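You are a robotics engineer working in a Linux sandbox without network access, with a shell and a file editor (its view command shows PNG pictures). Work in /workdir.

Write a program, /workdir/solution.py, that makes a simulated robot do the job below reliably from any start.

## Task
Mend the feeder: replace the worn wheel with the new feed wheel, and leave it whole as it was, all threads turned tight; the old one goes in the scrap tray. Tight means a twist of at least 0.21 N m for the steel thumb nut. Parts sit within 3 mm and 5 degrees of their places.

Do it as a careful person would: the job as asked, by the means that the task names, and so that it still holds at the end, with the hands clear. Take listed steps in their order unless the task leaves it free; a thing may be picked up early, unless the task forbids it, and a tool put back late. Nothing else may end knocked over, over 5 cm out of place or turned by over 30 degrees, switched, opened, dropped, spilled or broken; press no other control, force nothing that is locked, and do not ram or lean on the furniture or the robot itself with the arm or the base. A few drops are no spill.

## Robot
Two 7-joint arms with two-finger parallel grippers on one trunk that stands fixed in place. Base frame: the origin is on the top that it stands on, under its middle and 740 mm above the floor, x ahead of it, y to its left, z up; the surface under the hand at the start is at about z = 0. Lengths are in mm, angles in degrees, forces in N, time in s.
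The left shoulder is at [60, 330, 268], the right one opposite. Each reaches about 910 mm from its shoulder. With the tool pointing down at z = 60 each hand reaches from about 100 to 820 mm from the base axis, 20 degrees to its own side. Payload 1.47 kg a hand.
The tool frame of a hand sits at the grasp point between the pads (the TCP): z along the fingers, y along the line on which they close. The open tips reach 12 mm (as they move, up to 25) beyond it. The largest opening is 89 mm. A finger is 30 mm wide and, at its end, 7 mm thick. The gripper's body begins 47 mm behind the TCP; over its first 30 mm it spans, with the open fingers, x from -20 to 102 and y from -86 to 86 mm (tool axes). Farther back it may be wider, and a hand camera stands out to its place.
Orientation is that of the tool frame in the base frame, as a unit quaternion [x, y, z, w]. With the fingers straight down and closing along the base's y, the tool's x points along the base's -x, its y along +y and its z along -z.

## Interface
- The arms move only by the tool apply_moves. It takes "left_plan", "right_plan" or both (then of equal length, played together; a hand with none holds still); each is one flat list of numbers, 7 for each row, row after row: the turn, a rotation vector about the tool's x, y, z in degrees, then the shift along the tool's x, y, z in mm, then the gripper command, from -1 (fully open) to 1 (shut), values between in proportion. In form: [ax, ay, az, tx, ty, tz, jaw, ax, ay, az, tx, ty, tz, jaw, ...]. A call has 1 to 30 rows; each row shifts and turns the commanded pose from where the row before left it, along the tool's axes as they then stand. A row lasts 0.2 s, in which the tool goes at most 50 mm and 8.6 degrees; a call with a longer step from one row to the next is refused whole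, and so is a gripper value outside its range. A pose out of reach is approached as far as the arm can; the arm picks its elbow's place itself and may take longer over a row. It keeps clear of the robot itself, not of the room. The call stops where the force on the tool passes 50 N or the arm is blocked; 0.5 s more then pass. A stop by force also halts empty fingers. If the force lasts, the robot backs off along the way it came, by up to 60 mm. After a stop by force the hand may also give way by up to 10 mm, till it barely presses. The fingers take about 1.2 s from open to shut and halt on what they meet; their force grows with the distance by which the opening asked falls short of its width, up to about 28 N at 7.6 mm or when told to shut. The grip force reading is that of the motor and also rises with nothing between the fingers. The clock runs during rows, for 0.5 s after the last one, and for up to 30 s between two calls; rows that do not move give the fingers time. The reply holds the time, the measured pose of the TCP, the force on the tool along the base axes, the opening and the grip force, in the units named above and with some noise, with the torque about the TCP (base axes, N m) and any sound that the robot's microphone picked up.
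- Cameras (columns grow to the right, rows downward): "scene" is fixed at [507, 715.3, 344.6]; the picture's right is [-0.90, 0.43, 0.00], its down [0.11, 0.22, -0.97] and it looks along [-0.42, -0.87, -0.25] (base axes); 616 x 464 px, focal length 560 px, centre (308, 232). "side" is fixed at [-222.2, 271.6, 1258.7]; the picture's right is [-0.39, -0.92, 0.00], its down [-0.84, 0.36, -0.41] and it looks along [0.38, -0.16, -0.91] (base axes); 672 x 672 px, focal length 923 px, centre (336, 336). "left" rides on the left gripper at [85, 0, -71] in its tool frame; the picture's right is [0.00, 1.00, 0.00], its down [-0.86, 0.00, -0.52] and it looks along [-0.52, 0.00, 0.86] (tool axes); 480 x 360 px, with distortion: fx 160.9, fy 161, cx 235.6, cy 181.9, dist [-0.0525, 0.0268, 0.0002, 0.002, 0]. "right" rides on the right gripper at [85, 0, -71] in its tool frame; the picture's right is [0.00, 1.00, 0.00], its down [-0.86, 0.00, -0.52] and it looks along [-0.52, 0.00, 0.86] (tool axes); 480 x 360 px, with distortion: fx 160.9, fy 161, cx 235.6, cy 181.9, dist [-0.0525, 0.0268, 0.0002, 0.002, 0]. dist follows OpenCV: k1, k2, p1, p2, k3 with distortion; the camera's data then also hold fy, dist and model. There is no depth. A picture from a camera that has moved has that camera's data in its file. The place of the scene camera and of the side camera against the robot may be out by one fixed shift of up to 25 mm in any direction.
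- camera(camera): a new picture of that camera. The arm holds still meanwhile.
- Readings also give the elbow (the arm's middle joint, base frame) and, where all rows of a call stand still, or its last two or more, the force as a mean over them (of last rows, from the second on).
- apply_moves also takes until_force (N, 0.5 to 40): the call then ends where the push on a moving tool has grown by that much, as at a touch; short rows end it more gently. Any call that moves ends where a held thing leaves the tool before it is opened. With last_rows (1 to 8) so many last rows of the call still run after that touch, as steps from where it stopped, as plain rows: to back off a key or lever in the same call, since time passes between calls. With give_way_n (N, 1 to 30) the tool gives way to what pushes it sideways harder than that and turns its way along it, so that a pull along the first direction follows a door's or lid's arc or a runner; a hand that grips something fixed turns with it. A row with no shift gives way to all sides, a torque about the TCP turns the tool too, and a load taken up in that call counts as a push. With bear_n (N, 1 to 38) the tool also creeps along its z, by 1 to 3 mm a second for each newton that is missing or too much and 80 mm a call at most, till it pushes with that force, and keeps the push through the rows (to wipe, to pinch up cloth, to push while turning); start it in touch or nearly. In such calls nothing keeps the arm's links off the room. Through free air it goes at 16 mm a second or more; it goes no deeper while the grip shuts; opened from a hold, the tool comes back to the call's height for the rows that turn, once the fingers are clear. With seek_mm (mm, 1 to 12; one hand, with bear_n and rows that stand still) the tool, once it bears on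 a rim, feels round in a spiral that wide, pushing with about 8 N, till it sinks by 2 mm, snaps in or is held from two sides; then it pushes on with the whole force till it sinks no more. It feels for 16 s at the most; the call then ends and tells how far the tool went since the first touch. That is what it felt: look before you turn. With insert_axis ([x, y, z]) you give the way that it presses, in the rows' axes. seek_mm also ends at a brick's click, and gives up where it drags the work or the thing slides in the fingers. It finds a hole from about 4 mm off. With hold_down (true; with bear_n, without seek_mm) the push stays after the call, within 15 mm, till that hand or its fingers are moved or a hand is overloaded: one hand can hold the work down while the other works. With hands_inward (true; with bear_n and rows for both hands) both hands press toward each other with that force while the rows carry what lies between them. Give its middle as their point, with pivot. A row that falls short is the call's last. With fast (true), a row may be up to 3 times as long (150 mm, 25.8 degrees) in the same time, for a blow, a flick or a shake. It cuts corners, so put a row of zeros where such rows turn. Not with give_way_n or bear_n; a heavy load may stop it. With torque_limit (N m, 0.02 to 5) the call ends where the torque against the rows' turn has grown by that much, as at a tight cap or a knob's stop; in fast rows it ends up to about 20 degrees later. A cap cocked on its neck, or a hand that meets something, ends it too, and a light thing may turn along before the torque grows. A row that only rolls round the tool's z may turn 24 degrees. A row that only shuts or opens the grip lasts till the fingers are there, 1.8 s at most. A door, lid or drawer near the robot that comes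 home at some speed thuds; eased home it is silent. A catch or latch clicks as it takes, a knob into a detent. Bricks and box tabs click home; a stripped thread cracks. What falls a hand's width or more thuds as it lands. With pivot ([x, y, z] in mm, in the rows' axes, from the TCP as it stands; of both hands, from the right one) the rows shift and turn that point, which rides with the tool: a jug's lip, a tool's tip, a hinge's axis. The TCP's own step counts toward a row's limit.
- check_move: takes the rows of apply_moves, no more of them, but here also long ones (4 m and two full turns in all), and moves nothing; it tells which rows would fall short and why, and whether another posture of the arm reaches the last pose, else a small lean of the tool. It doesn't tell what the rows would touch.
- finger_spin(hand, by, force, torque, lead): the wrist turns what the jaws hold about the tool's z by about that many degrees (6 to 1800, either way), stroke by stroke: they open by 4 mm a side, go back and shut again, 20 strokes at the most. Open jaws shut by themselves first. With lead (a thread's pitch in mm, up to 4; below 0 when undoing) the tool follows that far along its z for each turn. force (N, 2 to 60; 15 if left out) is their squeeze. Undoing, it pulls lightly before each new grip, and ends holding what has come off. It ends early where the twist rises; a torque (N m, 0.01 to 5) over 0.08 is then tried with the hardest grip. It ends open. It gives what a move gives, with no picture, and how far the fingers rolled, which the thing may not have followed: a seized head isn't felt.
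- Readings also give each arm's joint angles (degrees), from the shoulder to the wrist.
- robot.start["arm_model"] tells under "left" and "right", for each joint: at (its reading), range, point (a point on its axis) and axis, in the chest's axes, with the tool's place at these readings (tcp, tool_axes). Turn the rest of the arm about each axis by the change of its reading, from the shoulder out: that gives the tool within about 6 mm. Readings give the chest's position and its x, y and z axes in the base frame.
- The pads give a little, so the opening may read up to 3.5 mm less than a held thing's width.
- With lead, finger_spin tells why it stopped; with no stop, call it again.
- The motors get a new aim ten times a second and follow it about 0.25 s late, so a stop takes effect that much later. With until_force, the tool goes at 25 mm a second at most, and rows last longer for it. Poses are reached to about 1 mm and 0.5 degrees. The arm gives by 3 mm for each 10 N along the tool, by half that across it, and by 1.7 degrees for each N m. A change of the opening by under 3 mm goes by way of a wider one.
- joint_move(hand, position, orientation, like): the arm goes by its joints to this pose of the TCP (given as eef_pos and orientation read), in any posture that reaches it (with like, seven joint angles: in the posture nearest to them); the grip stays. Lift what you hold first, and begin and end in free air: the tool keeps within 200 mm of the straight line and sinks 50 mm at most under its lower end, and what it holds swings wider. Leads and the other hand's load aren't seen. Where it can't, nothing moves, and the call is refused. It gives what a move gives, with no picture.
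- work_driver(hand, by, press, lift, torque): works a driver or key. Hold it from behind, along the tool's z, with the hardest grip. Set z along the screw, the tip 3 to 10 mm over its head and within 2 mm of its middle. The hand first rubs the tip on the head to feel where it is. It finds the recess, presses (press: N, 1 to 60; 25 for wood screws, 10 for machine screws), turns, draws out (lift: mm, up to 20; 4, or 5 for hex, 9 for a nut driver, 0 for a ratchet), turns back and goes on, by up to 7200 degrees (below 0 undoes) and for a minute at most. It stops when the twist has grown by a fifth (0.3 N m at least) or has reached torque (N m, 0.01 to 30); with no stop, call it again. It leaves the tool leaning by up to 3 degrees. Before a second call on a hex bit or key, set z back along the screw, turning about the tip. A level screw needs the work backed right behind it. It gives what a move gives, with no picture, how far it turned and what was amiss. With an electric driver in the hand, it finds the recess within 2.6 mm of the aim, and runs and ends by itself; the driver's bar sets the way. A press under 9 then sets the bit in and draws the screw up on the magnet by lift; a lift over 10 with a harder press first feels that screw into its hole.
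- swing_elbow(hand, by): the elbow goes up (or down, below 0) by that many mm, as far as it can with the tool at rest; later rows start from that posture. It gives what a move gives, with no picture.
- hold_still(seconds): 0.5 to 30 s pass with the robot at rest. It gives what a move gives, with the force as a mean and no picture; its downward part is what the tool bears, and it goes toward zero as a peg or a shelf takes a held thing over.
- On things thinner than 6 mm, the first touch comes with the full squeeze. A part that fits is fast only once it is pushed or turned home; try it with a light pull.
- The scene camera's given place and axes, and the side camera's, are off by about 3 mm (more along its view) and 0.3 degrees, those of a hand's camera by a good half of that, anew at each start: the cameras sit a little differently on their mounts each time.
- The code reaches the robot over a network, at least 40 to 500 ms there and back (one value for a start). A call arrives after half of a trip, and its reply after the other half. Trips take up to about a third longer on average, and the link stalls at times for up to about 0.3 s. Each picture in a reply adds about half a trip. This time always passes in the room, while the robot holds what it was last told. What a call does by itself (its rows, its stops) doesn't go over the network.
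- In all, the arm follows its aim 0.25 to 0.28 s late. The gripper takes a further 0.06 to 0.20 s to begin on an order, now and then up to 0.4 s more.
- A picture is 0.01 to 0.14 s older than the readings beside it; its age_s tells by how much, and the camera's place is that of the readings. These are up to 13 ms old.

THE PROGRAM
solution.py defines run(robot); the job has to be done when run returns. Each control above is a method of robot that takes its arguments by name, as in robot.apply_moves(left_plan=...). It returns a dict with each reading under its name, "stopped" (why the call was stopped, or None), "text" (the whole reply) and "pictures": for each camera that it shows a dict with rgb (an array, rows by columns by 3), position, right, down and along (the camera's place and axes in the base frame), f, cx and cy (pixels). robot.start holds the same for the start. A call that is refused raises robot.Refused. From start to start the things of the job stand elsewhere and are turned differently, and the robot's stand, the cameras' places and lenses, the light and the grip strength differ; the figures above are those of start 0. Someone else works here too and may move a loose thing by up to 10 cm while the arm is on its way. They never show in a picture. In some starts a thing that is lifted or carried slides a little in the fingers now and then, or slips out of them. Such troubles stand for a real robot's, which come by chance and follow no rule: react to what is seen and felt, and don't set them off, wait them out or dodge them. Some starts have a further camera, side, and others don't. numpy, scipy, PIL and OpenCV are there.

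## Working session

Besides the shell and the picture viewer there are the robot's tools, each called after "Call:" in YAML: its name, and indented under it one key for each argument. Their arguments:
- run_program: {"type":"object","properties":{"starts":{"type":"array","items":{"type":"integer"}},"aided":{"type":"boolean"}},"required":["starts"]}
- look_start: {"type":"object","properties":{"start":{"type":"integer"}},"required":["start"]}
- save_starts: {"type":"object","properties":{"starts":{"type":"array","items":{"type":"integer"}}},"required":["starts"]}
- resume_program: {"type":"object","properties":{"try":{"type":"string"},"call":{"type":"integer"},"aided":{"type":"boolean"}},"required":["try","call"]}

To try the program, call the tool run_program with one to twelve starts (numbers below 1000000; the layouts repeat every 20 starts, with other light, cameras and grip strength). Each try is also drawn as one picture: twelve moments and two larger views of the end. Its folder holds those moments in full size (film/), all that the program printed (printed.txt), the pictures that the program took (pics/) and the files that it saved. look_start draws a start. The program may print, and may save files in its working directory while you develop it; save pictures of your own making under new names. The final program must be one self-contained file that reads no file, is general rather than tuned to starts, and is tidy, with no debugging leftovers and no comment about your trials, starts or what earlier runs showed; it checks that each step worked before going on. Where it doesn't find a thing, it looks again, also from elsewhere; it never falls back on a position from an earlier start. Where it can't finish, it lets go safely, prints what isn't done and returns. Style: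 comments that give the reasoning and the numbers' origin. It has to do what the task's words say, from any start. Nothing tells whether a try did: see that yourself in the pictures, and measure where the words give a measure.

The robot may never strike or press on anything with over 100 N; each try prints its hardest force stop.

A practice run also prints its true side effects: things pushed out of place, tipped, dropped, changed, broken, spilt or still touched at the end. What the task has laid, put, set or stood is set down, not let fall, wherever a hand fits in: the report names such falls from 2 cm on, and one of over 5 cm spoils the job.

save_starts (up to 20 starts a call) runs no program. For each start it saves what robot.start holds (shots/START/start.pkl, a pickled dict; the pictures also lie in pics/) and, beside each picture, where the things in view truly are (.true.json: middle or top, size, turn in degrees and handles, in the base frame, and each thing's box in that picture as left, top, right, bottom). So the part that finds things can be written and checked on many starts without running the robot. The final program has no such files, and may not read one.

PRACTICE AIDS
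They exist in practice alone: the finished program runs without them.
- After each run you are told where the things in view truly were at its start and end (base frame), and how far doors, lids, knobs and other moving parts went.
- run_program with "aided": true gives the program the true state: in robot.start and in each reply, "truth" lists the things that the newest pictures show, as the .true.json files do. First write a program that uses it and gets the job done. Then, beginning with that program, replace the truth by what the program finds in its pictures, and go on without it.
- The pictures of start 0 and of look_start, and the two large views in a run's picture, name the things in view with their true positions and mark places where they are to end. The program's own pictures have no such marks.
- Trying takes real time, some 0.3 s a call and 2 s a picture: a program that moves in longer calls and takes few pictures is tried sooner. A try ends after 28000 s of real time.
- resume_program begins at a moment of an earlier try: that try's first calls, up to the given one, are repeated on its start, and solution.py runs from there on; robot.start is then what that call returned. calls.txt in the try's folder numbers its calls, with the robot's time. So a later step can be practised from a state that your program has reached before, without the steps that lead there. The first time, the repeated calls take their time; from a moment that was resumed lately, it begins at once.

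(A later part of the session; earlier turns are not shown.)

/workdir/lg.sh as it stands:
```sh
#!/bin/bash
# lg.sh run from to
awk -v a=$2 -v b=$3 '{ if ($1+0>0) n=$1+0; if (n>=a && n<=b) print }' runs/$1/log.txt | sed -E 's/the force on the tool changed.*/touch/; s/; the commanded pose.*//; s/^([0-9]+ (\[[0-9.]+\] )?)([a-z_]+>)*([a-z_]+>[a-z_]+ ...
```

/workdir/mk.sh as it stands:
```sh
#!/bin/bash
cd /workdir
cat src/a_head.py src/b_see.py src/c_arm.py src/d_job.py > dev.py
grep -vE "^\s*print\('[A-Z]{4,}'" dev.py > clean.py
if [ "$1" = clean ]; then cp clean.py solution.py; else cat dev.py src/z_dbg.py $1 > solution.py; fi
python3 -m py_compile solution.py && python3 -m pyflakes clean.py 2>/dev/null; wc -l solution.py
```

```bash
cd /workdir && ./lg.sh 049_start312 255 300 220; grep -n "cover" runs/049_start312/printed.txt | head -20
```

```text
255 [484.0] put_on>feel [219.1, 179.9, 95.1] h0.0 tl [0.2 0. ] F [0.4, 1.2, 0.2] w 21.7 J 24,-46,25,175,23,50,27 STOP row 2 (left hand): touch
256 [485.5] put_on>jaws [218.2, 179.5, 94.9] h0.0 tl [0.2 0. ] F [0.6, -0.4, -0.2] w 35.7 J 25,-46,25,175,23,50,27  
257 [486.7] travel>rise>move [218.4, 179.4, 171.0] h-0.0 tl [ 0.3 -0.2] F [0.1, 0.2, 1.0] w 35.7 J 23,-56,20,167,18,68,28  
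258 [487.8] sits>travel>move [218.6, 179.5, 171.2] h0.5 tl [-0.2 -0.2] F [0.8, -0.3, -0.1] w 35.7 J 22,-56,20,166,18,69,28  
259 put_on>sits>look PIC 19 [(' cover', 244, 485, 14, 40, 0), (' wheel', 220, 180, 57, 89, 0), ('collar', 219, 180, 75, -99, 0), ('collar', 273, 180, 75, -90, 0), ('mb nut', 290, 365, 8, -4, 0), ('mb nut', 334, 21, 8, 18
## CHECK collar [ 0.02 -0.01  4.9 ] 0.0 0.46
261 [491.6] pick_up>travel>move [239.6, 486.5, 171.0] h40.0 tl [0.  0.3] F [-0.1, 0.6, -0.2] w 39.8 J -23,-49,-17,164,-15,64,12  
262 pick_up>still_there>look PIC 20 [(' cover', 244, 485, 14, 40, 0), (' wheel', 220, 180, 57, 89, 0), ('collar', 219, 180, 75, -99, 0), ('collar', 273, 180, 75, -90, 0), ('mb nut', 290, 365, 8, -4, 0), ('mb nut', 334, 2
263 [493.6] fetch>pick_up>move [242.0, 488.0, 83.0] h40.3 tl [-0.1  0.1] F [0.5, 0.2, 0.2] w 39.8 J -24,-34,-22,172,-18,42,12  
264 pick_up>still_there>look PIC 21 [(' cover', 244, 485, 14, 40, 0), (' wheel', 220, 180, 57, 89, 0), ('collar', 273, 180, 75, -90, 0), ('mb nut', 290, 365, 8, -4, 0), ('mb nut', 334, 21, 8, 18, 0), (' wheel', 250, -196
265 [495.3] reach_round>settle>move [242.0, 487.0, 63.7] h40.3 tl [-0.   0.1] F [-0.3, -0.3, 0.2] w 39.8 J -24,-29,-22,174,-19,36,12  
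266 [496.4] reach_round>settle>move [241.3, 486.8, 64.5] h39.8 tl [ 0.2 -0.3] F [0.5, -0.1, -0.2] w 39.8 J -24,-30,-23,174,-19,36,11  
267 [499.4] take>reach_round>feel [242.5, 487.4, 32.5] h39.8 tl [ 0.1 -0.3] F [-0.2, -0.8, -0.7] w 39.8 J -22,-19,-25,174,-19,25,11  
268 [500.5] reach_round>settle>move [240.6, 486.7, 32.8] h40.2 tl [-0.1  0.2] F [-0.7, 0.0, 0.1] w 39.8 J -24,-20,-24,175,-20,25,12  
269 [502.3] take>close_on>jaws [240.6, 486.6, 32.7] h40.2 tl [-0.1  0.2] F [-0.6, -0.6, -0.2] w 0.0 J -23,-20,-24,175,-20,25,12  
## Trouble: the fingers did not close on the cover.
270 [504.1] recover>jaws [240.6, 486.6, 32.6] h40.2 tl [-0.1  0.2] F [-0.1, -0.1, 0.1] w 12.1 J -23,-20,-24,175,-20,25,12  
271 [510.6] recover>feel [240.4, 484.7, 170.7] h40.2 tl [0.1 0.1] F [-0.4, -0.2, -0.1] w 12.1 J -22,-49,-18,164,-15,64,13  
272 [512.4] recover>unfold>unfold [240.6, 483.1, 349.7] h40.2 tl [0.  0.3] F [0.0, 0.2, -0.5] w 12.1 J -20,-49,-11,135,-9,93,12  
273 [513.5] recover>unfold>unfold [241.0, 485.5, 349.7] h40.2 tl [0.1 0.1] F [-0.3, 0.3, 0.1] w 12.1 J -20,-48,-12,134,-9,93,12  
274 [516.5] recover>unfold>unfold [290.0, 100.5, 349.9] h-0.0 tl [-0.1  0.1] F [-0.1, -0.6, -0.1] w 12.1 J 43,-29,2,124,1,85,44  
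276 [521.5] views_round>travel>move [257.6, 445.9, 349.6] h-79.1 tl [-0.1 -0.2] F [-0.6, 0.8, 0.2] w 88.7 J 53,-74,-32,131,-35,116,-53  
277 [523.8] views_round>travel>move [256.0, 450.0, 238.9] h-79.4 tl [ 0.1 -0.1] F [-0.3, 0.4, 0.0] w 88.7 J 47,-87,-42,150,-46,109,-53  
278 locate>views_round>look PIC 22 [(' cover', 188, 460, 14, 40, 0), (' wheel', 220, 180, 57, 89, 0), ('mb nut', 290, 365, 8, -4, 0), ('mb nut', 334, 21, 8, 18, 0), (' wheel', 250, -196, 13, 132, 0)]
280 [527.5] views_round>travel>move [283.2, 482.2, 241.2] h-5.3 tl [-0.1  0.5] F [-0.7, -0.2, -0.2] w 88.7 J 34,-68,-45,146,-42,93,5  
281 locate>views_round>look PIC 23 [(' cover', 188, 460, 14, 40, 0), (' wheel', 220, 180, 57, 89, 0), ('collar', 219, 180, 75, -99, 0), ('collar', 273, 180, 75, -90, 0), ('mb nut', 290, 365, 8, -4, 0), ('mb nut', 334, 21
283 [531.7] views_round>travel>move [252.5, 522.7, 240.4] h85.1 tl [ 0.2 -0.2] F [0.3, 1.0, -0.4] w 88.7 J 8,-56,-40,148,-32,83,73  
284 locate>views_round>look PIC 24 [(' cover', 188, 460, 14, 40, 0), (' wheel', 220, 180, 57, 89, 0), ('collar', 219, 180, 75, -99, 0), ('collar', 273, 180, 75, -90, 0), ('mb nut', 290, 365, 8, -4, 0), ('mb nut', 334, 21
286 [535.6] views_round>travel>move [208.0, 503.9, 240.4] h159.7 tl [0. 0.] F [0.6, -0.4, -0.2] w 88.7 J -17,-58,-24,154,-20,82,132  
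287 locate>views_round>look PIC 25 [(' cover', 188, 460, 14, 40, 0), (' wheel', 220, 180, 57, 89, 0), ('collar', 219, 180, 75, -99, 0), ('collar', 273, 180, 75, -90, 0), ('mb nut', 290, 365, 8, -4, 0), ('mb nut', 334, 21
## SEARCH 0.92 1 [((0.92), 0, 0)]
## LOCATE cover [187.56 459.78   2.  ] 0 0 0.92
289 [543.7] pick_up>travel>move [185.4, 463.6, 240.4] h39.7 tl [ 0.1 -0.1] F [0.2, 0.2, 0.2] w 39.7 J 16,-84,-34,156,-34,104,42  
290 [545.1] pick_up>travel>move [185.1, 461.4, 170.5] h40.3 tl [-0.3  0. ] F [-0.4, -0.9, 0.3] w 39.7 J 10,-89,-43,167,-44,99,42  
291 pick_up>still_there>look PIC 26 [(' cover', 188, 460, 14, 40, 0), (' wheel', 220, 180, 57, 89, 0), ('collar', 219, 180, 75, -99, 0), ('collar', 273, 180, 75, -90, 0), ('mb nut', 290, 365, 8, -4, 0), ('mb nut', 334, 2
292 [547.4] fetch>pick_up>move [185.3, 462.5, 81.2] h39.8 tl [-0.1 -0. ] F [0.1, 0.3, 0.4] w 39.7 J 1,-89,-65,177,-65,90,38  
293 pick_up>still_there>look PIC 27 [(' cover', 188, 460, 14, 40, 0), (' wheel', 220, 180, 57, 89, 0), ('collar', 219, 180, 75, -99, 0), ('collar', 273, 180, 75, -90, 0), ('mb nut', 290, 365, 8, -4, 0), ('mb nut', 334, 2
294 [549.0] reach_round>settle>move [185.0, 461.8, 65.2] h39.8 tl [0. 0.] F [0.5, -0.4, 0.0] w 39.7 J -0,-86,-70,179,-70,87,38  
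295 [550.1] reach_round>settle>move [186.4, 463.0, 64.5] h40.2 tl [0.1 0. ] F [0.5, -0.4, -0.2] w 39.7 J -0,-86,-70,179,-70,87,39  
296 [551.1] reach_round>settle>move [186.5, 462.0, 64.5] h40.2 tl [0.1 0. ] F [-0.1, 0.3, 0.8] w 39.7 J -0,-86,-70,179,-70,86,39  
297 [552.2] reach_round>settle>move [185.9, 462.2, 64.5] h39.9 tl [0.1 0. ] F [0.4, -0.2, -0.4] w 39.7 J -0,-86,-70,179,-70,87,38  
298 [555.2] take>reach_round>feel [185.2, 462.1, 31.6] h39.9 tl [0. 0.] F [1.4, -0.7, 0.0] w 39.7 J -1,-81,-82,180,-82,81,39  
299 [557.1] take>close_on>jaws [185.1, 462.2, 31.8] h39.9 tl [0.1 0. ] F [-1.2, 0.0, 0.7] w 12.2 J -1,-81,-82,180,-82,81,38  
300 [558.7] pick_up>take>feel [185.2, 462.7, 45.9] h39.9 tl [0.1 0. ] F [0.8, 0.4, -2.2] w 12.2 J -1,-84,-77,180,-77,84,38  
1:[502 #269] Trouble: the fingers did not close on the cover.
```

```bash
cd /workdir && ./lg.sh 049_start321 275 300 240; cat src/z_dbg.py
```

```text
275 [461.8] reach_round>settle>move [258.9, 4.9, 49.8] h-56.2 tl [ 0.1 -0.1] F [0.5, -0.8, 0.5] w 41.7 J 47,4,12,147,-2,29,4  
276 [464.1] take>reach_round>feel [259.0, 5.7, 28.0] h-56.2 tl [ 0. -0.] F [-0.6, -0.3, 0.4] w 41.7 J 47,8,11,148,-4,25,5  
277 [464.9] reach_round>settle>move [259.5, 4.6, 28.8] h-55.7 tl [ 0.1 -0.1] F [0.7, 0.6, -0.7] w 41.7 J 47,7,11,147,-4,25,5  
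278 [466.4] take>close_on>jaws [259.5, 4.6, 28.8] h-55.7 tl [ 0.1 -0.1] F [-0.3, 0.1, 0.2] w 27.3 J 47,7,11,147,-3,25,5  
279 [467.6] pick_up>take>feel [259.6, 4.8, 40.2] h-55.7 tl [ 0. -0.] F [0.0, 0.0, -0.9] w 27.3 J 46,5,12,147,-2,28,5  
280 [469.1] travel>rise>move [257.7, 4.0, 137.5] h-55.7 tl [ 0.1 -0.1] F [0.9, 0.9, -0.8] w 27.3 J 46,-10,12,143,3,46,1  
281 [471.6] carry_to>travel>move [263.4, 108.6, 136.9] h11.9 tl [-0.1 -0.1] F [0.0, 0.8, -0.3] w 27.3 J 36,-27,12,158,7,48,54  
282 [472.5] lower_to_pin>settle>move [261.8, 106.4, 139.2] h12.3 tl [-0.1 -0. ] F [1.1, -0.6, -0.4] w 27.3 J 36,-27,12,158,7,49,54  
283 [473.3] lower_to_pin>settle>move [260.9, 107.6, 138.0] h12.0 tl [0.2 0.1] F [-0.4, -0.3, -0.2] w 27.3 J 36,-27,12,158,7,49,54  
284 [475.0] start_thread>lower_to_pin>feel [261.2, 108.2, 129.0] h12.1 tl [0.1 0.1] F [-0.1, -0.5, -0.1] w 27.3 J 36,-26,12,159,7,47,54  
285 [476.9] screw_on>start_thread>feel [261.2, 108.1, 126.5] h12.1 tl [0.1 0.1] F [0.3, -0.2, 0.5] w 26.0 J 36,-26,12,159,7,46,54 STOP row 6 (left hand): touch
286 [478.1] screw_on>start_thread>feel [261.2, 108.0, 126.5] h12.1 tl [0.1 0.1] F [-0.7, 0.4, -0.5] w 26.0 J 36,-26,12,159,7,46,54 STOP row 3 (left hand): touch
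287 [481.6] screw_on>start_thread>seek [259.0, 107.3, 124.1] h12.1 tl [0.1 0.6] F [3.2, -4.4, -2.4] w 25.7 J 36,-25,13,159,7,46,55 STOP row 3 (left hand): the force on the tool passed its limit at 50 N (the readings are from after the stop)
288 [484.2] screw_on>start_thread [264.4, 108.4, 123.6] h191.9 tl [1.  0.3] F [16.0, 4.6, 0.4] w 25.7 J 65,-26,-18,159,-12,46,-111  
289 [485.3] screw_on>start_thread>feel [264.4, 108.4, 123.6] h191.7 tl [0.9 0.3] F [0.6, -0.1, 0.0] w 25.7 J 65,-26,-18,159,-12,46,-111 STOP row 2 (left hand): touch
290 [486.6] stroke>grip_nut>jaws [264.4, 108.4, 123.6] h191.8 tl [0.9 0.3] F [-0.2, -0.6, 0.0] w 36.2 J 65,-26,-18,159,-12,46,-111  
291 [489.4] screw_on>stroke>grip_nut [264.5, 108.7, 122.8] h73.1 tl [0.9 0.3] F [-0.2, 0.0, -0.1] w 36.2 J 22,-27,28,159,16,46,109  
292 [490.3] grip_nut>settle>move [261.2, 107.6, 124.3] h72.8 tl [-0.1  0.1] F [0.0, -0.6, -0.6] w 36.2 J 22,-27,27,159,16,47,108  
293 [491.7] grip_nut>close_on>jaws [261.5, 107.1, 124.5] h72.8 tl [0. 0.] F [2.0, 0.6, -1.0] w 27.6 J 22,-27,27,159,16,47,108  
294 [494.6] screw_on>stroke [261.1, 107.8, 122.5] h192.2 tl [-0.2  0.3] F [0.4, 1.5, 0.4] w 25.6 J 64,-25,-17,159,-10,46,-112  
295 [495.8] stroke>grip_nut>jaws [261.1, 107.7, 122.5] h192.2 tl [0. 0.] F [-0.7, -0.7, 0.0] w 36.0 J 64,-25,-17,159,-10,46,-112  
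296 [498.5] screw_on>stroke>grip_nut [261.4, 107.8, 123.0] h72.5 tl [-0.3 -0.2] F [0.5, 0.1, 0.5] w 36.0 J 21,-27,28,159,17,47,107  
297 [500.0] grip_nut>close_on>jaws [261.6, 107.3, 123.2] h72.2 tl [-0.2 -0.1] F [0.7, -0.8, 0.0] w 27.7 J 21,-27,28,159,17,47,107  
298 [502.8] screw_on>stroke [261.2, 108.0, 121.8] h191.9 tl [-0.2  0.1] F [0.6, 1.6, 0.6] w 26.0 J 65,-25,-18,159,-10,46,-112  
299 [503.9] stroke>grip_nut>jaws [261.2, 108.0, 121.8] h191.9 tl [-0.2  0.1] F [-0.1, 0.5, 0.3] w 35.8 J 65,-25,-18,159,-10,46,-112  
300 [506.8] screw_on>stroke>grip_nut [261.1, 107.2, 121.9] h72.3 tl [-0.  -0.2] F [-0.1, 0.8, -0.2] w 35.8 J 22,-27,27,159,17,47,107  


# ---- development wrapper
import pickle as _pk, sys as _sys, builtins as _bi, traceback as _tb
_LOG = open('log.txt', 'w')
_N = [0, 0., 0]
def _log(*a): _LOG.write(' '.join(map(str, a)) + '\n'); _LOG.flush()
def print(*a):
    _log('##', *a)
    if not str(a[0]).isupper(): _bi.print(f'[{_N[1]:.0f} #{_N[0]}]', *a)
def _where():
    f = _sys._getframe(2); n = []
    while f:
        if f.f_code.co_name not in ('play', '<lambda>', 'attempt', 'run', '_run', '<module>', '<genexpr>', 'call', '<listcomp>', 'bring') and f.f_globals is globals(): n.append(f.f_code.co_name)
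        f = f.f_back
    return '>'.join(n[::-1])
class _Spy:
    def __init__(s, r): s.r = r; s.start = r.start; s.Refused = r.Refused; s.last = r.start
    def __getattr__(s, name):
        def call(**kw):
            _N[0] += 1
            try: r = getattr(s.r, name)(**kw)
            except s.r.Refused as e:
                _log(_N[0], _where(), name, 'REFUSED', e); raise
            if name == 'camera':
                _N[2] += 1
                r2 = dict(r); l = s.last
                r2['pose'] = (np.array(l['left_eef_pos']), Rotation.from_quat(l['left_orientation']).as_matrix(), l['left_gripper_width']); r2['mount'] = _JOB[0].mount; r2['where'] = _where()
                _p = lambda q: q and (q.place, q.axes); r2['feeder'] = _p(_JOB[0].feeder); r2['tray'] = _p(_JOB[0].tray); r2['parts'] = [(p.state, _p(p.pose)) for p in _JOB[0].parts]
                _pk.dump(r2, open('p%03d.pkl' % _N[2], 'wb'))
                _log(_N[0], _where(), 'PIC', _N[2], [(t['name'][-6:], *map(int, t['centre']), int(t['yaw']), t['tilt']) for t in r.get('truth', []) if 'centre' in t and t['name'] not in ('leaflet', 'pinch roller')])
            elif name == 'check_move':
                if 'fall short' in r['text']: _log(_N[0], _where(), 'CHK', r['text'][26:110].replace('\n', ' '))
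            else:
                s.last = r; _N[1] = r['time_s']; h = 'right' if 'right_plan' in kw or kw.get('hand') == 'right' else 'left'
                R = Rotation.from_quat(r[h + '_orientation']).as_matrix()
                extra = {k: r[k] for k in r if not k.startswith(('left_', 'right_', 'chest', 'left j', 'right j')) and k not in ('stopped', 'text', 'time_s', 'pictures', 'truth', 'arm_model', 'stops so far', 'head pan, tilt')}
                _log(_N[0], f"[{r['time_s']:.1f}]", _where(), r[h + '_eef_pos'], 'h%.1f' % (bearing(R[:2, 1]) + 90), 'tl', (R[:2, 2] * 57.3).round(1), 'F', r[h + '_wrist_force'], 'Tz', r[h + '_wrist_torque'][2], 'w', r[h + '_gripper_width'], 'g', r[h + '_grasp_force'], 'J', ','.join('%.0f' % j for j in r[h + '_joint angles']), ('STOP ' + r['stopped'][11:130]) if r['stopped'] else '', extra or '')
            return r
        return call
_JOB = []
_init = Job.__init__
def _init2(self, robot): _init(self, robot); _JOB.append(self)
Job.__init__ = _init2
_run = run
def run(robot):
    np.set_printoptions(precision=2, suppress=True, linewidth=250)
    try: _run(_Spy(robot))
    except Exception:
        _log(_tb.format_exc()); raise
    finally:
        j = _JOB[0]; _pk.dump(dict(bare=j.table.bare, mount=j.mount), open('end.pkl', 'wb'))
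```

```bash
cd /workdir && for r in runs/049_*; do echo == $r; grep -E "start_thread(>feel|>seek| \[)" $r/log.txt | sed -E 's/the force on the tool changed.*/touch/; s/[a-z_>]*start_thread/st/; s/ J [-0-9,]+//; s/ tl \[[^]]*\]//; s/ Tz [-0-9.]+//; s/ g [-0-9.]+//; s/STOP row [0-9]+ \(left hand\)//' | cut -c1-210; done | head -150
```

```text
== runs/049_start312
334 [608.5] st>feel [211.5, 107.9, 125.3] h4.4 F [1.0, -0.4, -0.4] w 25.5 : touch
335 [610.3] st>feel [211.8, 108.0, 124.2] h4.4 F [0.4, 0.2, -0.9] w 25.5 : touch
336 [611.7] st>feel [211.8, 108.0, 124.2] h4.4 F [-0.3, 0.4, 0.2] w 25.5 : touch
337 [623.9] st>seek [211.6, 108.3, 123.9] h4.0 F [0.8, -0.7, 0.7] w 25.5 : it sank and bears again, or is held from two sides; the commanded pose is now the measured one {'the left tool went since the first tou
338 [626.6] st [212.3, 107.9, 123.2] h183.7 F [0.7, 2.5, 3.0] w 25.5  
339 [628.0] st>feel [212.3, 107.9, 123.2] h183.8 F [0.5, -0.2, 0.7] w 25.5 : touch
408 [754.5] st>feel [210.9, 251.5, 124.3] h32.6 F [0.0, 1.0, 0.0] w 25.8 : touch
409 [755.9] st>feel [210.8, 251.5, 124.3] h32.7 F [-0.5, 0.1, 0.2] w 25.8 : touch
410 [762.1] st>seek [210.5, 251.5, 123.8] h32.5 F [1.3, -1.4, -0.2] w 25.8 : it sank and bears again, or is held from two sides; the commanded pose is now the measured one {'the left tool went since the first t
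411 [764.8] st [212.4, 252.6, 123.0] h212.5 F [2.7, 4.8, 2.3] w 25.8  
412 [766.1] st>feel [212.4, 252.6, 123.0] h212.5 F [2.0, 0.5, -0.2] w 25.8 : touch
== runs/049_start313
379 [668.6] st>feel [163.4, 57.9, 123.9] h-9.5 F [-0.3, -0.8, -0.4] w 25.9 : touch
380 [669.9] st>feel [163.4, 57.9, 123.9] h-9.5 F [0.7, -0.7, 0.3] w 25.9 : touch
381 [675.0] st>seek [163.2, 58.0, 123.8] h-9.9 F [-0.8, -0.6, 0.1] w 25.9 : it sank and bears again, or is held from two sides; the commanded pose is now the measured one {'the left tool went since the first to
382 [677.7] st [160.8, 58.1, 123.3] h169.7 F [-5.8, 2.8, 5.4] w 25.9  
383 [679.0] st>feel [160.8, 58.1, 123.3] h169.2 F [-3.4, 2.0, 3.5] w 25.9 : touch
446 [802.3] st>feel [163.2, 202.2, 124.2] h8.5 F [1.8, 1.5, -1.7] w 25.7 : touch
447 [803.6] st>feel [163.2, 202.2, 124.2] h8.5 F [-0.3, 0.8, -0.9] w 25.7 : touch
448 [808.6] st>seek [163.1, 202.3, 124.0] h8.6 F [-0.4, 0.8, -0.2] w 25.7 : it sank and bears again, or is held from two sides; the commanded pose is now the measured one {'the left tool went since the first to
449 [811.4] st [161.2, 201.7, 123.5] h188.1 F [-5.4, -1.4, 1.5] w 25.7  
450 [812.7] st>feel [161.2, 201.7, 123.5] h188.0 F [-3.6, -0.1, 1.8] w 25.7 : touch
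== runs/049_start314
343 [586.5] st>feel [262.6, 157.9, 124.5] h19.7 F [0.5, -1.0, 0.8] w 27.6 : touch
344 [587.8] st>feel [262.6, 157.9, 124.4] h19.7 F [-0.5, 0.5, 0.0] w 27.6 : touch
345 [592.5] st>seek [262.6, 158.0, 124.1] h19.5 F [0.2, -0.6, -0.3] w 27.6 : it sank and bears again, or is held from two sides; the commanded pose is now the measured one {'the left tool went since the first t
346 [595.1] st [261.6, 157.8, 123.1] h199.2 F [-2.4, -2.0, 1.7] w 27.6  
347 [596.4] st>feel [261.7, 157.8, 123.1] h198.9 F [-2.1, -2.6, -0.2] w 27.6 : touch
409 [706.3] st>feel [262.7, 303.2, 124.6] h51.8 F [-0.9, 0.1, 0.0] w 25.8 : touch
410 [707.4] st>feel [262.7, 302.7, 125.5] h51.8 F [-0.5, 0.4, 0.2] w 25.8 : touch
411 [711.9] st>seek [262.4, 303.5, 124.7] h51.8 F [0.0, -0.2, 0.0] w 25.8 : it sank and bears again, or is held from two sides; the commanded pose is now the measured one {'the left tool went since the first to
412 [714.5] st [261.2, 301.4, 123.6] h231.7 F [-0.8, -8.9, 1.0] w 25.8  
413 [715.6] st>feel [261.3, 301.4, 123.6] h231.4 F [-0.1, -5.6, 0.8] w 25.8 : touch
== runs/049_start315
331 [542.6] st>feel [263.1, 58.1, 124.5] h6.9 F [0.3, -0.5, 0.1] w 26.1 : touch
332 [543.6] st>feel [263.1, 58.1, 124.5] h6.9 F [0.6, -0.8, -0.1] w 26.1 : touch
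333 [560.9] st>seek [263.5, 58.5, 124.2] h5.0 F [-1.5, -0.1, 6.8] w 26.1  {'the left tool went since the first touch': [0.5, 0.4, -0.3]}
334 [563.7] st [261.0, 58.1, 123.7] h184.8 F [-6.3, -4.8, 2.6] w 26.1  
335 [564.8] st>feel [261.0, 58.1, 123.7] h184.8 F [-1.3, -0.2, 0.3] w 26.1 : touch
406 [679.3] st>feel [261.9, 201.9, 124.5] h27.5 F [-2.2, 4.9, 2.2] w 27.7 : touch
407 [683.8] st>seek [261.6, 202.1, 124.1] h27.1 F [0.6, -0.7, 0.0] w 27.7 : it sank and bears again, or is held from two sides; the commanded pose is now the measured one {'the left tool went since the first to
408 [686.5] st [262.2, 202.2, 123.2] h206.6 F [-1.9, -0.3, 3.8] w 27.7  
409 [687.9] st>feel [262.2, 202.2, 123.2] h207.0 F [0.5, -0.7, 0.2] w 27.7 : touch
== runs/049_start316
355 [545.0] st>feel [312.0, 108.3, 124.2] h18.3 F [1.3, -1.2, 0.3] w 25.9 : touch
356 [546.4] st>feel [312.0, 108.3, 124.2] h18.3 F [0.9, -0.8, 0.8] w 25.9 : touch
357 [553.3] st>seek [312.1, 108.4, 124.0] h18.9 F [1.3, 0.5, -0.1] w 25.9 : it sank and bears again, or is held from two sides; the commanded pose is now the measured one {'the left tool went since the first to
358 [555.8] st [311.7, 108.1, 123.3] h198.8 F [-2.2, -0.2, 0.9] w 25.4  
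359 [557.0] st>feel [311.7, 108.1, 123.3] h198.8 F [0.3, 0.2, 0.2] w 25.4 : touch
438 [673.5] st>feel [311.3, 251.2, 123.8] h43.1 F [-4.2, -0.3, 0.5] w 26.1 : touch
439 [674.8] st>feel [311.2, 251.3, 123.8] h43.1 F [-1.1, -4.9, -0.3] w 26.1 : touch
440 [679.6] st>seek [311.1, 251.3, 123.7] h43.1 F [-0.1, 0.3, -0.6] w 26.1 : it sank and bears again, or is held from two sides; the commanded pose is now the measured one {'the left tool went since the first t
441 [682.2] st [312.6, 252.6, 123.3] h223.0 F [1.0, 6.3, 1.6] w 26.1  
442 [683.2] st>feel [312.6, 252.5, 123.3] h222.9 F [2.4, 4.1, -1.5] w 26.1 : touch
== runs/049_start317
289 [482.4] st>feel [311.4, 56.7, 127.5] h12.4 F [0.1, -0.3, 0.8] w 26.1 : touch
290 [483.8] st>feel [311.5, 56.6, 127.5] h12.4 F [-0.7, 0.4, 0.2] w 26.1 : touch
291 [489.6] st>seek [312.2, 58.2, 126.0] h12.7 F [-0.1, 0.4, -0.7] w 26.1 : it sank and bears again, or is held from two sides; the commanded pose is now the measured one {'the left tool went since the first to
292 [492.1] st [311.8, 58.0, 125.5] h192.4 F [-0.4, 1.3, 3.7] w 26.1  
293 [493.6] st>feel [311.8, 58.0, 125.5] h192.7 F [-0.9, 0.8, -0.7] w 26.1 : touch
355 [606.1] st>feel [311.0, 201.5, 125.0] h33.1 F [-0.2, 0.1, 0.7] w 25.8 : touch
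356 [607.4] st>feel [311.0, 201.5, 125.0] h33.1 F [0.3, 0.0, 0.2] w 25.8 : touch
357 [618.8] st>seek [310.7, 201.3, 125.1] h34.0 F [-0.3, -0.5, 0.0] w 25.8 : it sank and bears again, or is held from two sides; the commanded pose is now the measured one {'the left tool went since the first t
358 [621.3] st [312.5, 202.3, 124.2] h213.8 F [3.7, 4.8, 1.6] w 25.4  
359 [622.6] st>feel [312.4, 202.3, 124.2] h213.7 F [2.1, 2.6, 0.3] w 25.4 : touch
== runs/049_start318
298 [480.6] st>feel [313.1, 108.3, 124.1] h18.6 F [0.6, 0.6, 0.4] w 26.7 : touch
299 [481.8] st>feel [313.2, 108.3, 124.1] h18.6 F [1.1, 0.3, 0.6] w 26.7 : touch
300 [486.6] st>seek [312.8, 108.3, 123.7] h15.7 F [1.1, -0.8, -0.3] w 25.8 : it sank and bears again, or is held from two sides; the commanded pose is now the measured one {'the left tool went since the first t
301 [489.3] st [311.1, 107.8, 123.1] h195.3 F [-5.1, -2.2, 3.7] w 25.8  
302 [490.7] st>feel [311.1, 107.8, 123.1] h195.5 F [-2.1, -2.4, 0.8] w 25.8 : touch
367 [591.6] st>feel [311.5, 251.8, 126.9] h42.8 F [-1.1, -0.6, -0.7] w 25.8 : touch
368 [593.0] st>feel [311.0, 251.2, 124.1] h42.8 F [-4.5, -2.5, 0.0] w 25.8 : touch
369 [594.2] st>feel [311.0, 251.1, 124.1] h42.8 F [0.2, 0.5, 0.8] w 25.8 : touch
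370 [602.8] st>seek [311.2, 251.4, 124.1] h41.9 F [-0.3, 0.2, 1.0] w 25.8 : it sank and bears again, or is held from two sides; the commanded pose is now the measured one {'the left tool went since the first to
371 [605.2] st [313.0, 252.9, 123.3] h221.6 F [3.7, 5.5, 3.1] w 25.5  
372 [606.2] st>feel [313.0, 252.9, 123.3] h221.5 F [2.8, 1.8, -0.1] w 25.5 : touch
== runs/049_start319
298 [454.3] st>feel [212.5, 108.2, 124.3] h4.2 F [0.0, -0.1, 0.0] w 27.7 : touch
299 [455.2] st>feel [212.5, 108.2, 124.3] h4.2 F [0.3, 0.2, 1.2] w 27.7 : touch
300 [459.7] st>seek [212.6, 108.3, 123.9] h4.2 F [-0.3, -0.3, 0.4] w 27.7 : it sank and bears again, or is held from two sides; the commanded pose is now the measured one {'the left tool went since the first to
301 [462.1] st [211.7, 108.1, 122.7] h184.0 F [-3.2, -0.3, 2.4] w 27.7  
302 [463.2] st>feel [211.7, 108.1, 122.7] h183.9 F [0.2, 0.2, 0.3] w 27.7 : touch
367 [565.3] st>feel [211.7, 251.6, 125.6] h32.6 F [-0.9, 0.2, -0.1] w 26.0 : touch
368 [566.2] st>feel [211.7, 251.6, 125.6] h32.6 F [0.1, 0.9, 0.4] w 26.0 : touch
369 [571.6] st>seek [211.4, 251.5, 125.3] h33.0 F [0.4, -0.3, -0.3] w 26.0 : it sank and bears again, or is held from two sides; the commanded pose is now the measured one {'the left tool went since the first t
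370 [574.0] st [212.2, 252.1, 124.5] h213.0 F [3.2, 1.6, 1.8] w 26.0  
371 [575.1] st>feel [212.2, 252.1, 124.5] h212.9 F [0.8, 0.6, -0.2] w 26.0 : touch
== runs/049_start320
310 [512.1] st>feel [163.2, 57.9, 125.4] h-9.4 F [-0.5, 2.6, 1.3] w 27.2 : touch
311 [513.7] st>feel [163.2, 57.9, 125.4] h-9.4 F [0.7, 1.1, -0.3] w 27.2 : touch
312 [518.7] st>seek [163.3, 58.0, 124.3] h-9.9 F [0.2, 1.0, -0.4] w 27.2 : it sank and bears again, or is held from two sides; the commanded pose is now the measured one {'the left tool went since the first tou
313 [521.3] st [161.1, 58.0, 123.1] h170.1 F [-5.0, 0.5, 2.2] w 26.4  
314 [522.5] st>feel [161.1, 58.0, 123.1] h170.0 F [-2.4, -1.4, 1.5] w 26.4 : touch
377 [631.4] st>feel [163.5, 201.7, 126.6] h8.5 F [-0.3, -0.3, 0.1] w 26.2 : touch
378 [632.6] st>feel [163.0, 201.7, 125.7] h8.5 F [-0.6, 0.8, -1.2] w 26.2 : touch
379 [637.3] st>seek [163.1, 203.0, 124.6] h8.5 F [0.1, -0.5, -0.4] w 26.2 : it sank and bears again, or is held from two sides; the commanded pose is now the measured one {'the left tool went since the first to
380 [639.9] st [160.9, 202.0, 123.3] h188.3 F [-7.2, -5.6, 0.8] w 26.2  
381 [641.0] st>feel [160.9, 202.0, 123.3] h188.0 F [-2.7, -0.6, 1.3] w 26.2 : touch
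== runs/049_start321
285 [476.9] st>feel [261.2, 108.1, 126.5] h12.1 F [0.3, -0.2, 0.5] w 26.0 : touch
286 [478.1] st>feel [261.2, 108.0, 126.5] h12.1 F [-0.7, 0.4, -0.5] w 26.0 : touch
287 [481.6] st>seek [259.0, 107.3, 124.1] h12.1 F [3.2, -4.4, -2.4] w 25.7 : the force on the tool passed its limit at 50 N (the readings are from after the stop); the commanded {'the left tool went since the f
288 [484.2] st [264.4, 108.4, 123.6] h191.9 F [16.0, 4.6, 0.4] w 25.7  
289 [485.3] st>feel [264.4, 108.4, 123.6] h191.7 F [0.6, -0.1, 0.0] w 25.7 : touch
351 [593.4] st>feel [261.5, 251.8, 124.9] h38.5 F [1.7, 1.0, -0.9] w 25.6 : touch
352 [594.6] st>feel [261.5, 251.8, 124.9] h38.5 F [1.1, -0.1, 0.2] w 25.6 : touch
353 [598.8] st>seek [261.5, 251.9, 124.8] h38.9 F [0.4, 0.1, 0.7] w 25.6 : it sank and bears again, or is held from two sides; the commanded pose is now the measured one {'the left tool went since the first tou
354 [601.3] st [262.3, 252.5, 124.0] h218.8 F [0.0, 2.5, 3.2] w 25.6  
355 [602.5] st>feel [262.3, 252.5, 124.0] h218.6 F [0.8, 1.1, -0.3] w 25.6 : touch
== runs/049_start322
289 [488.4] st>feel [163.3, 57.9, 125.1] h-9.2 F [-1.2, -0.3, -0.4] w 26.7 : touch
290 [489.7] st>feel [163.3, 57.9, 125.1] h-9.2 F [0.3, -0.3, 0.6] w 26.7 : touch
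291 [494.6] st>seek [163.2, 57.8, 124.3] h-12.6 F [0.8, 0.0, 0.4] w 25.9 : it sank and bears again, or is held from two sides; the commanded pose is now the measured one {'the left tool went since the first tou
292 [497.1] st [160.9, 58.4, 123.5] h167.1 F [-6.2, 0.6, 4.5] w 25.9  
293 [498.2] st>feel [160.9, 58.4, 123.5] h166.6 F [-4.5, -0.4, 0.8] w 25.9 : touch
353 [605.2] st>feel [162.8, 202.2, 125.6] h8.7 F [0.0, 1.1, -0.4] w 26.1 : touch
354 [606.5] st>feel [162.8, 202.2, 125.6] h8.7 F [-0.6, -0.7, 0.2] w 26.1 : touch
355 [611.1] st>seek [162.6, 202.1, 125.6] h8.7 F [-0.5, 0.0, 0.0] w 26.1 : it sank and bears again, or is held from two sides; the commanded pose is now the measured one {'the left tool went since the first tou
356 [613.7] st [161.3, 202.0, 124.8] h188.3 F [-7.3, 0.5, 2.8] w 25.8  
357 [614.9] st>feel [161.3, 202.0, 124.8] h188.1 F [-3.2, -0.5, 1.2] w 25.8 : touch
== runs/049_start323
295 [462.1] st>feel [112.8, 57.8, 124.2] h-19.2 F [-0.3, -1.2, -0.1] w 25.7 : touch
296 [463.1] st>feel [112.8, 57.8, 124.2] h-19.2 F [0.2, 0.2, -0.2] w 25.7 : touch
297 [467.9] st>seek [112.9, 57.9, 124.1] h-19.3 F [1.0, 0.4, 0.3] w 25.7 : it sank and bears again, or is held from two sides; the commanded pose is now the measured one {'the left tool went since the first tou
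298 [470.4] st [111.6, 58.3, 123.4] h160.5 F [-3.3, 0.2, 1.9] w 25.7  
299 [471.9] st>feel [111.5, 58.3, 123.4] h160.7 F [-1.0, 0.8, -0.4] w 25.7 : touch
360 [580.1] st>feel [112.7, 201.5, 126.1] h-7.9 F [0.8, -0.6, 0.1] w 25.7 : touch
361 [581.3] st>feel [112.6, 201.5, 126.0] h-7.9 F [-0.8, -0.3, 0.2] w 25.7 : touch
362 [589.2] st>seek [109.6, 202.5, 123.7] h-8.0 F [-0.4, -1.1, 1.5] w 25.2 : it sank and bears again, or is held from two sides; the commanded pose is now the measured one {'the left tool went since the first t
363 [591.7] st [113.8, 201.9, 122.9] h172.3 F [11.0, 0.8, 2.0] w 25.2  
364 [592.7] st>feel [113.8, 201.9, 122.9] h172.1 F [0.2, 0.1, -0.3] w 25.2 : touch
```

```bash
cd /workdir && ./mk.sh clean && awk 'length>120' solution.py | head; grep -n "print(" solution.py; cp solution.py good_v6.py; rm -rf src_v6; cp -r src src_v6
```

```text
1616 solution.py
1603:                print(f'Trouble: {trouble}.')
1614:            print('Not done: ' + '; '.join(name for name, _ in steps[number:]) + '.')
1616:    print('The feeder is mended.')
```

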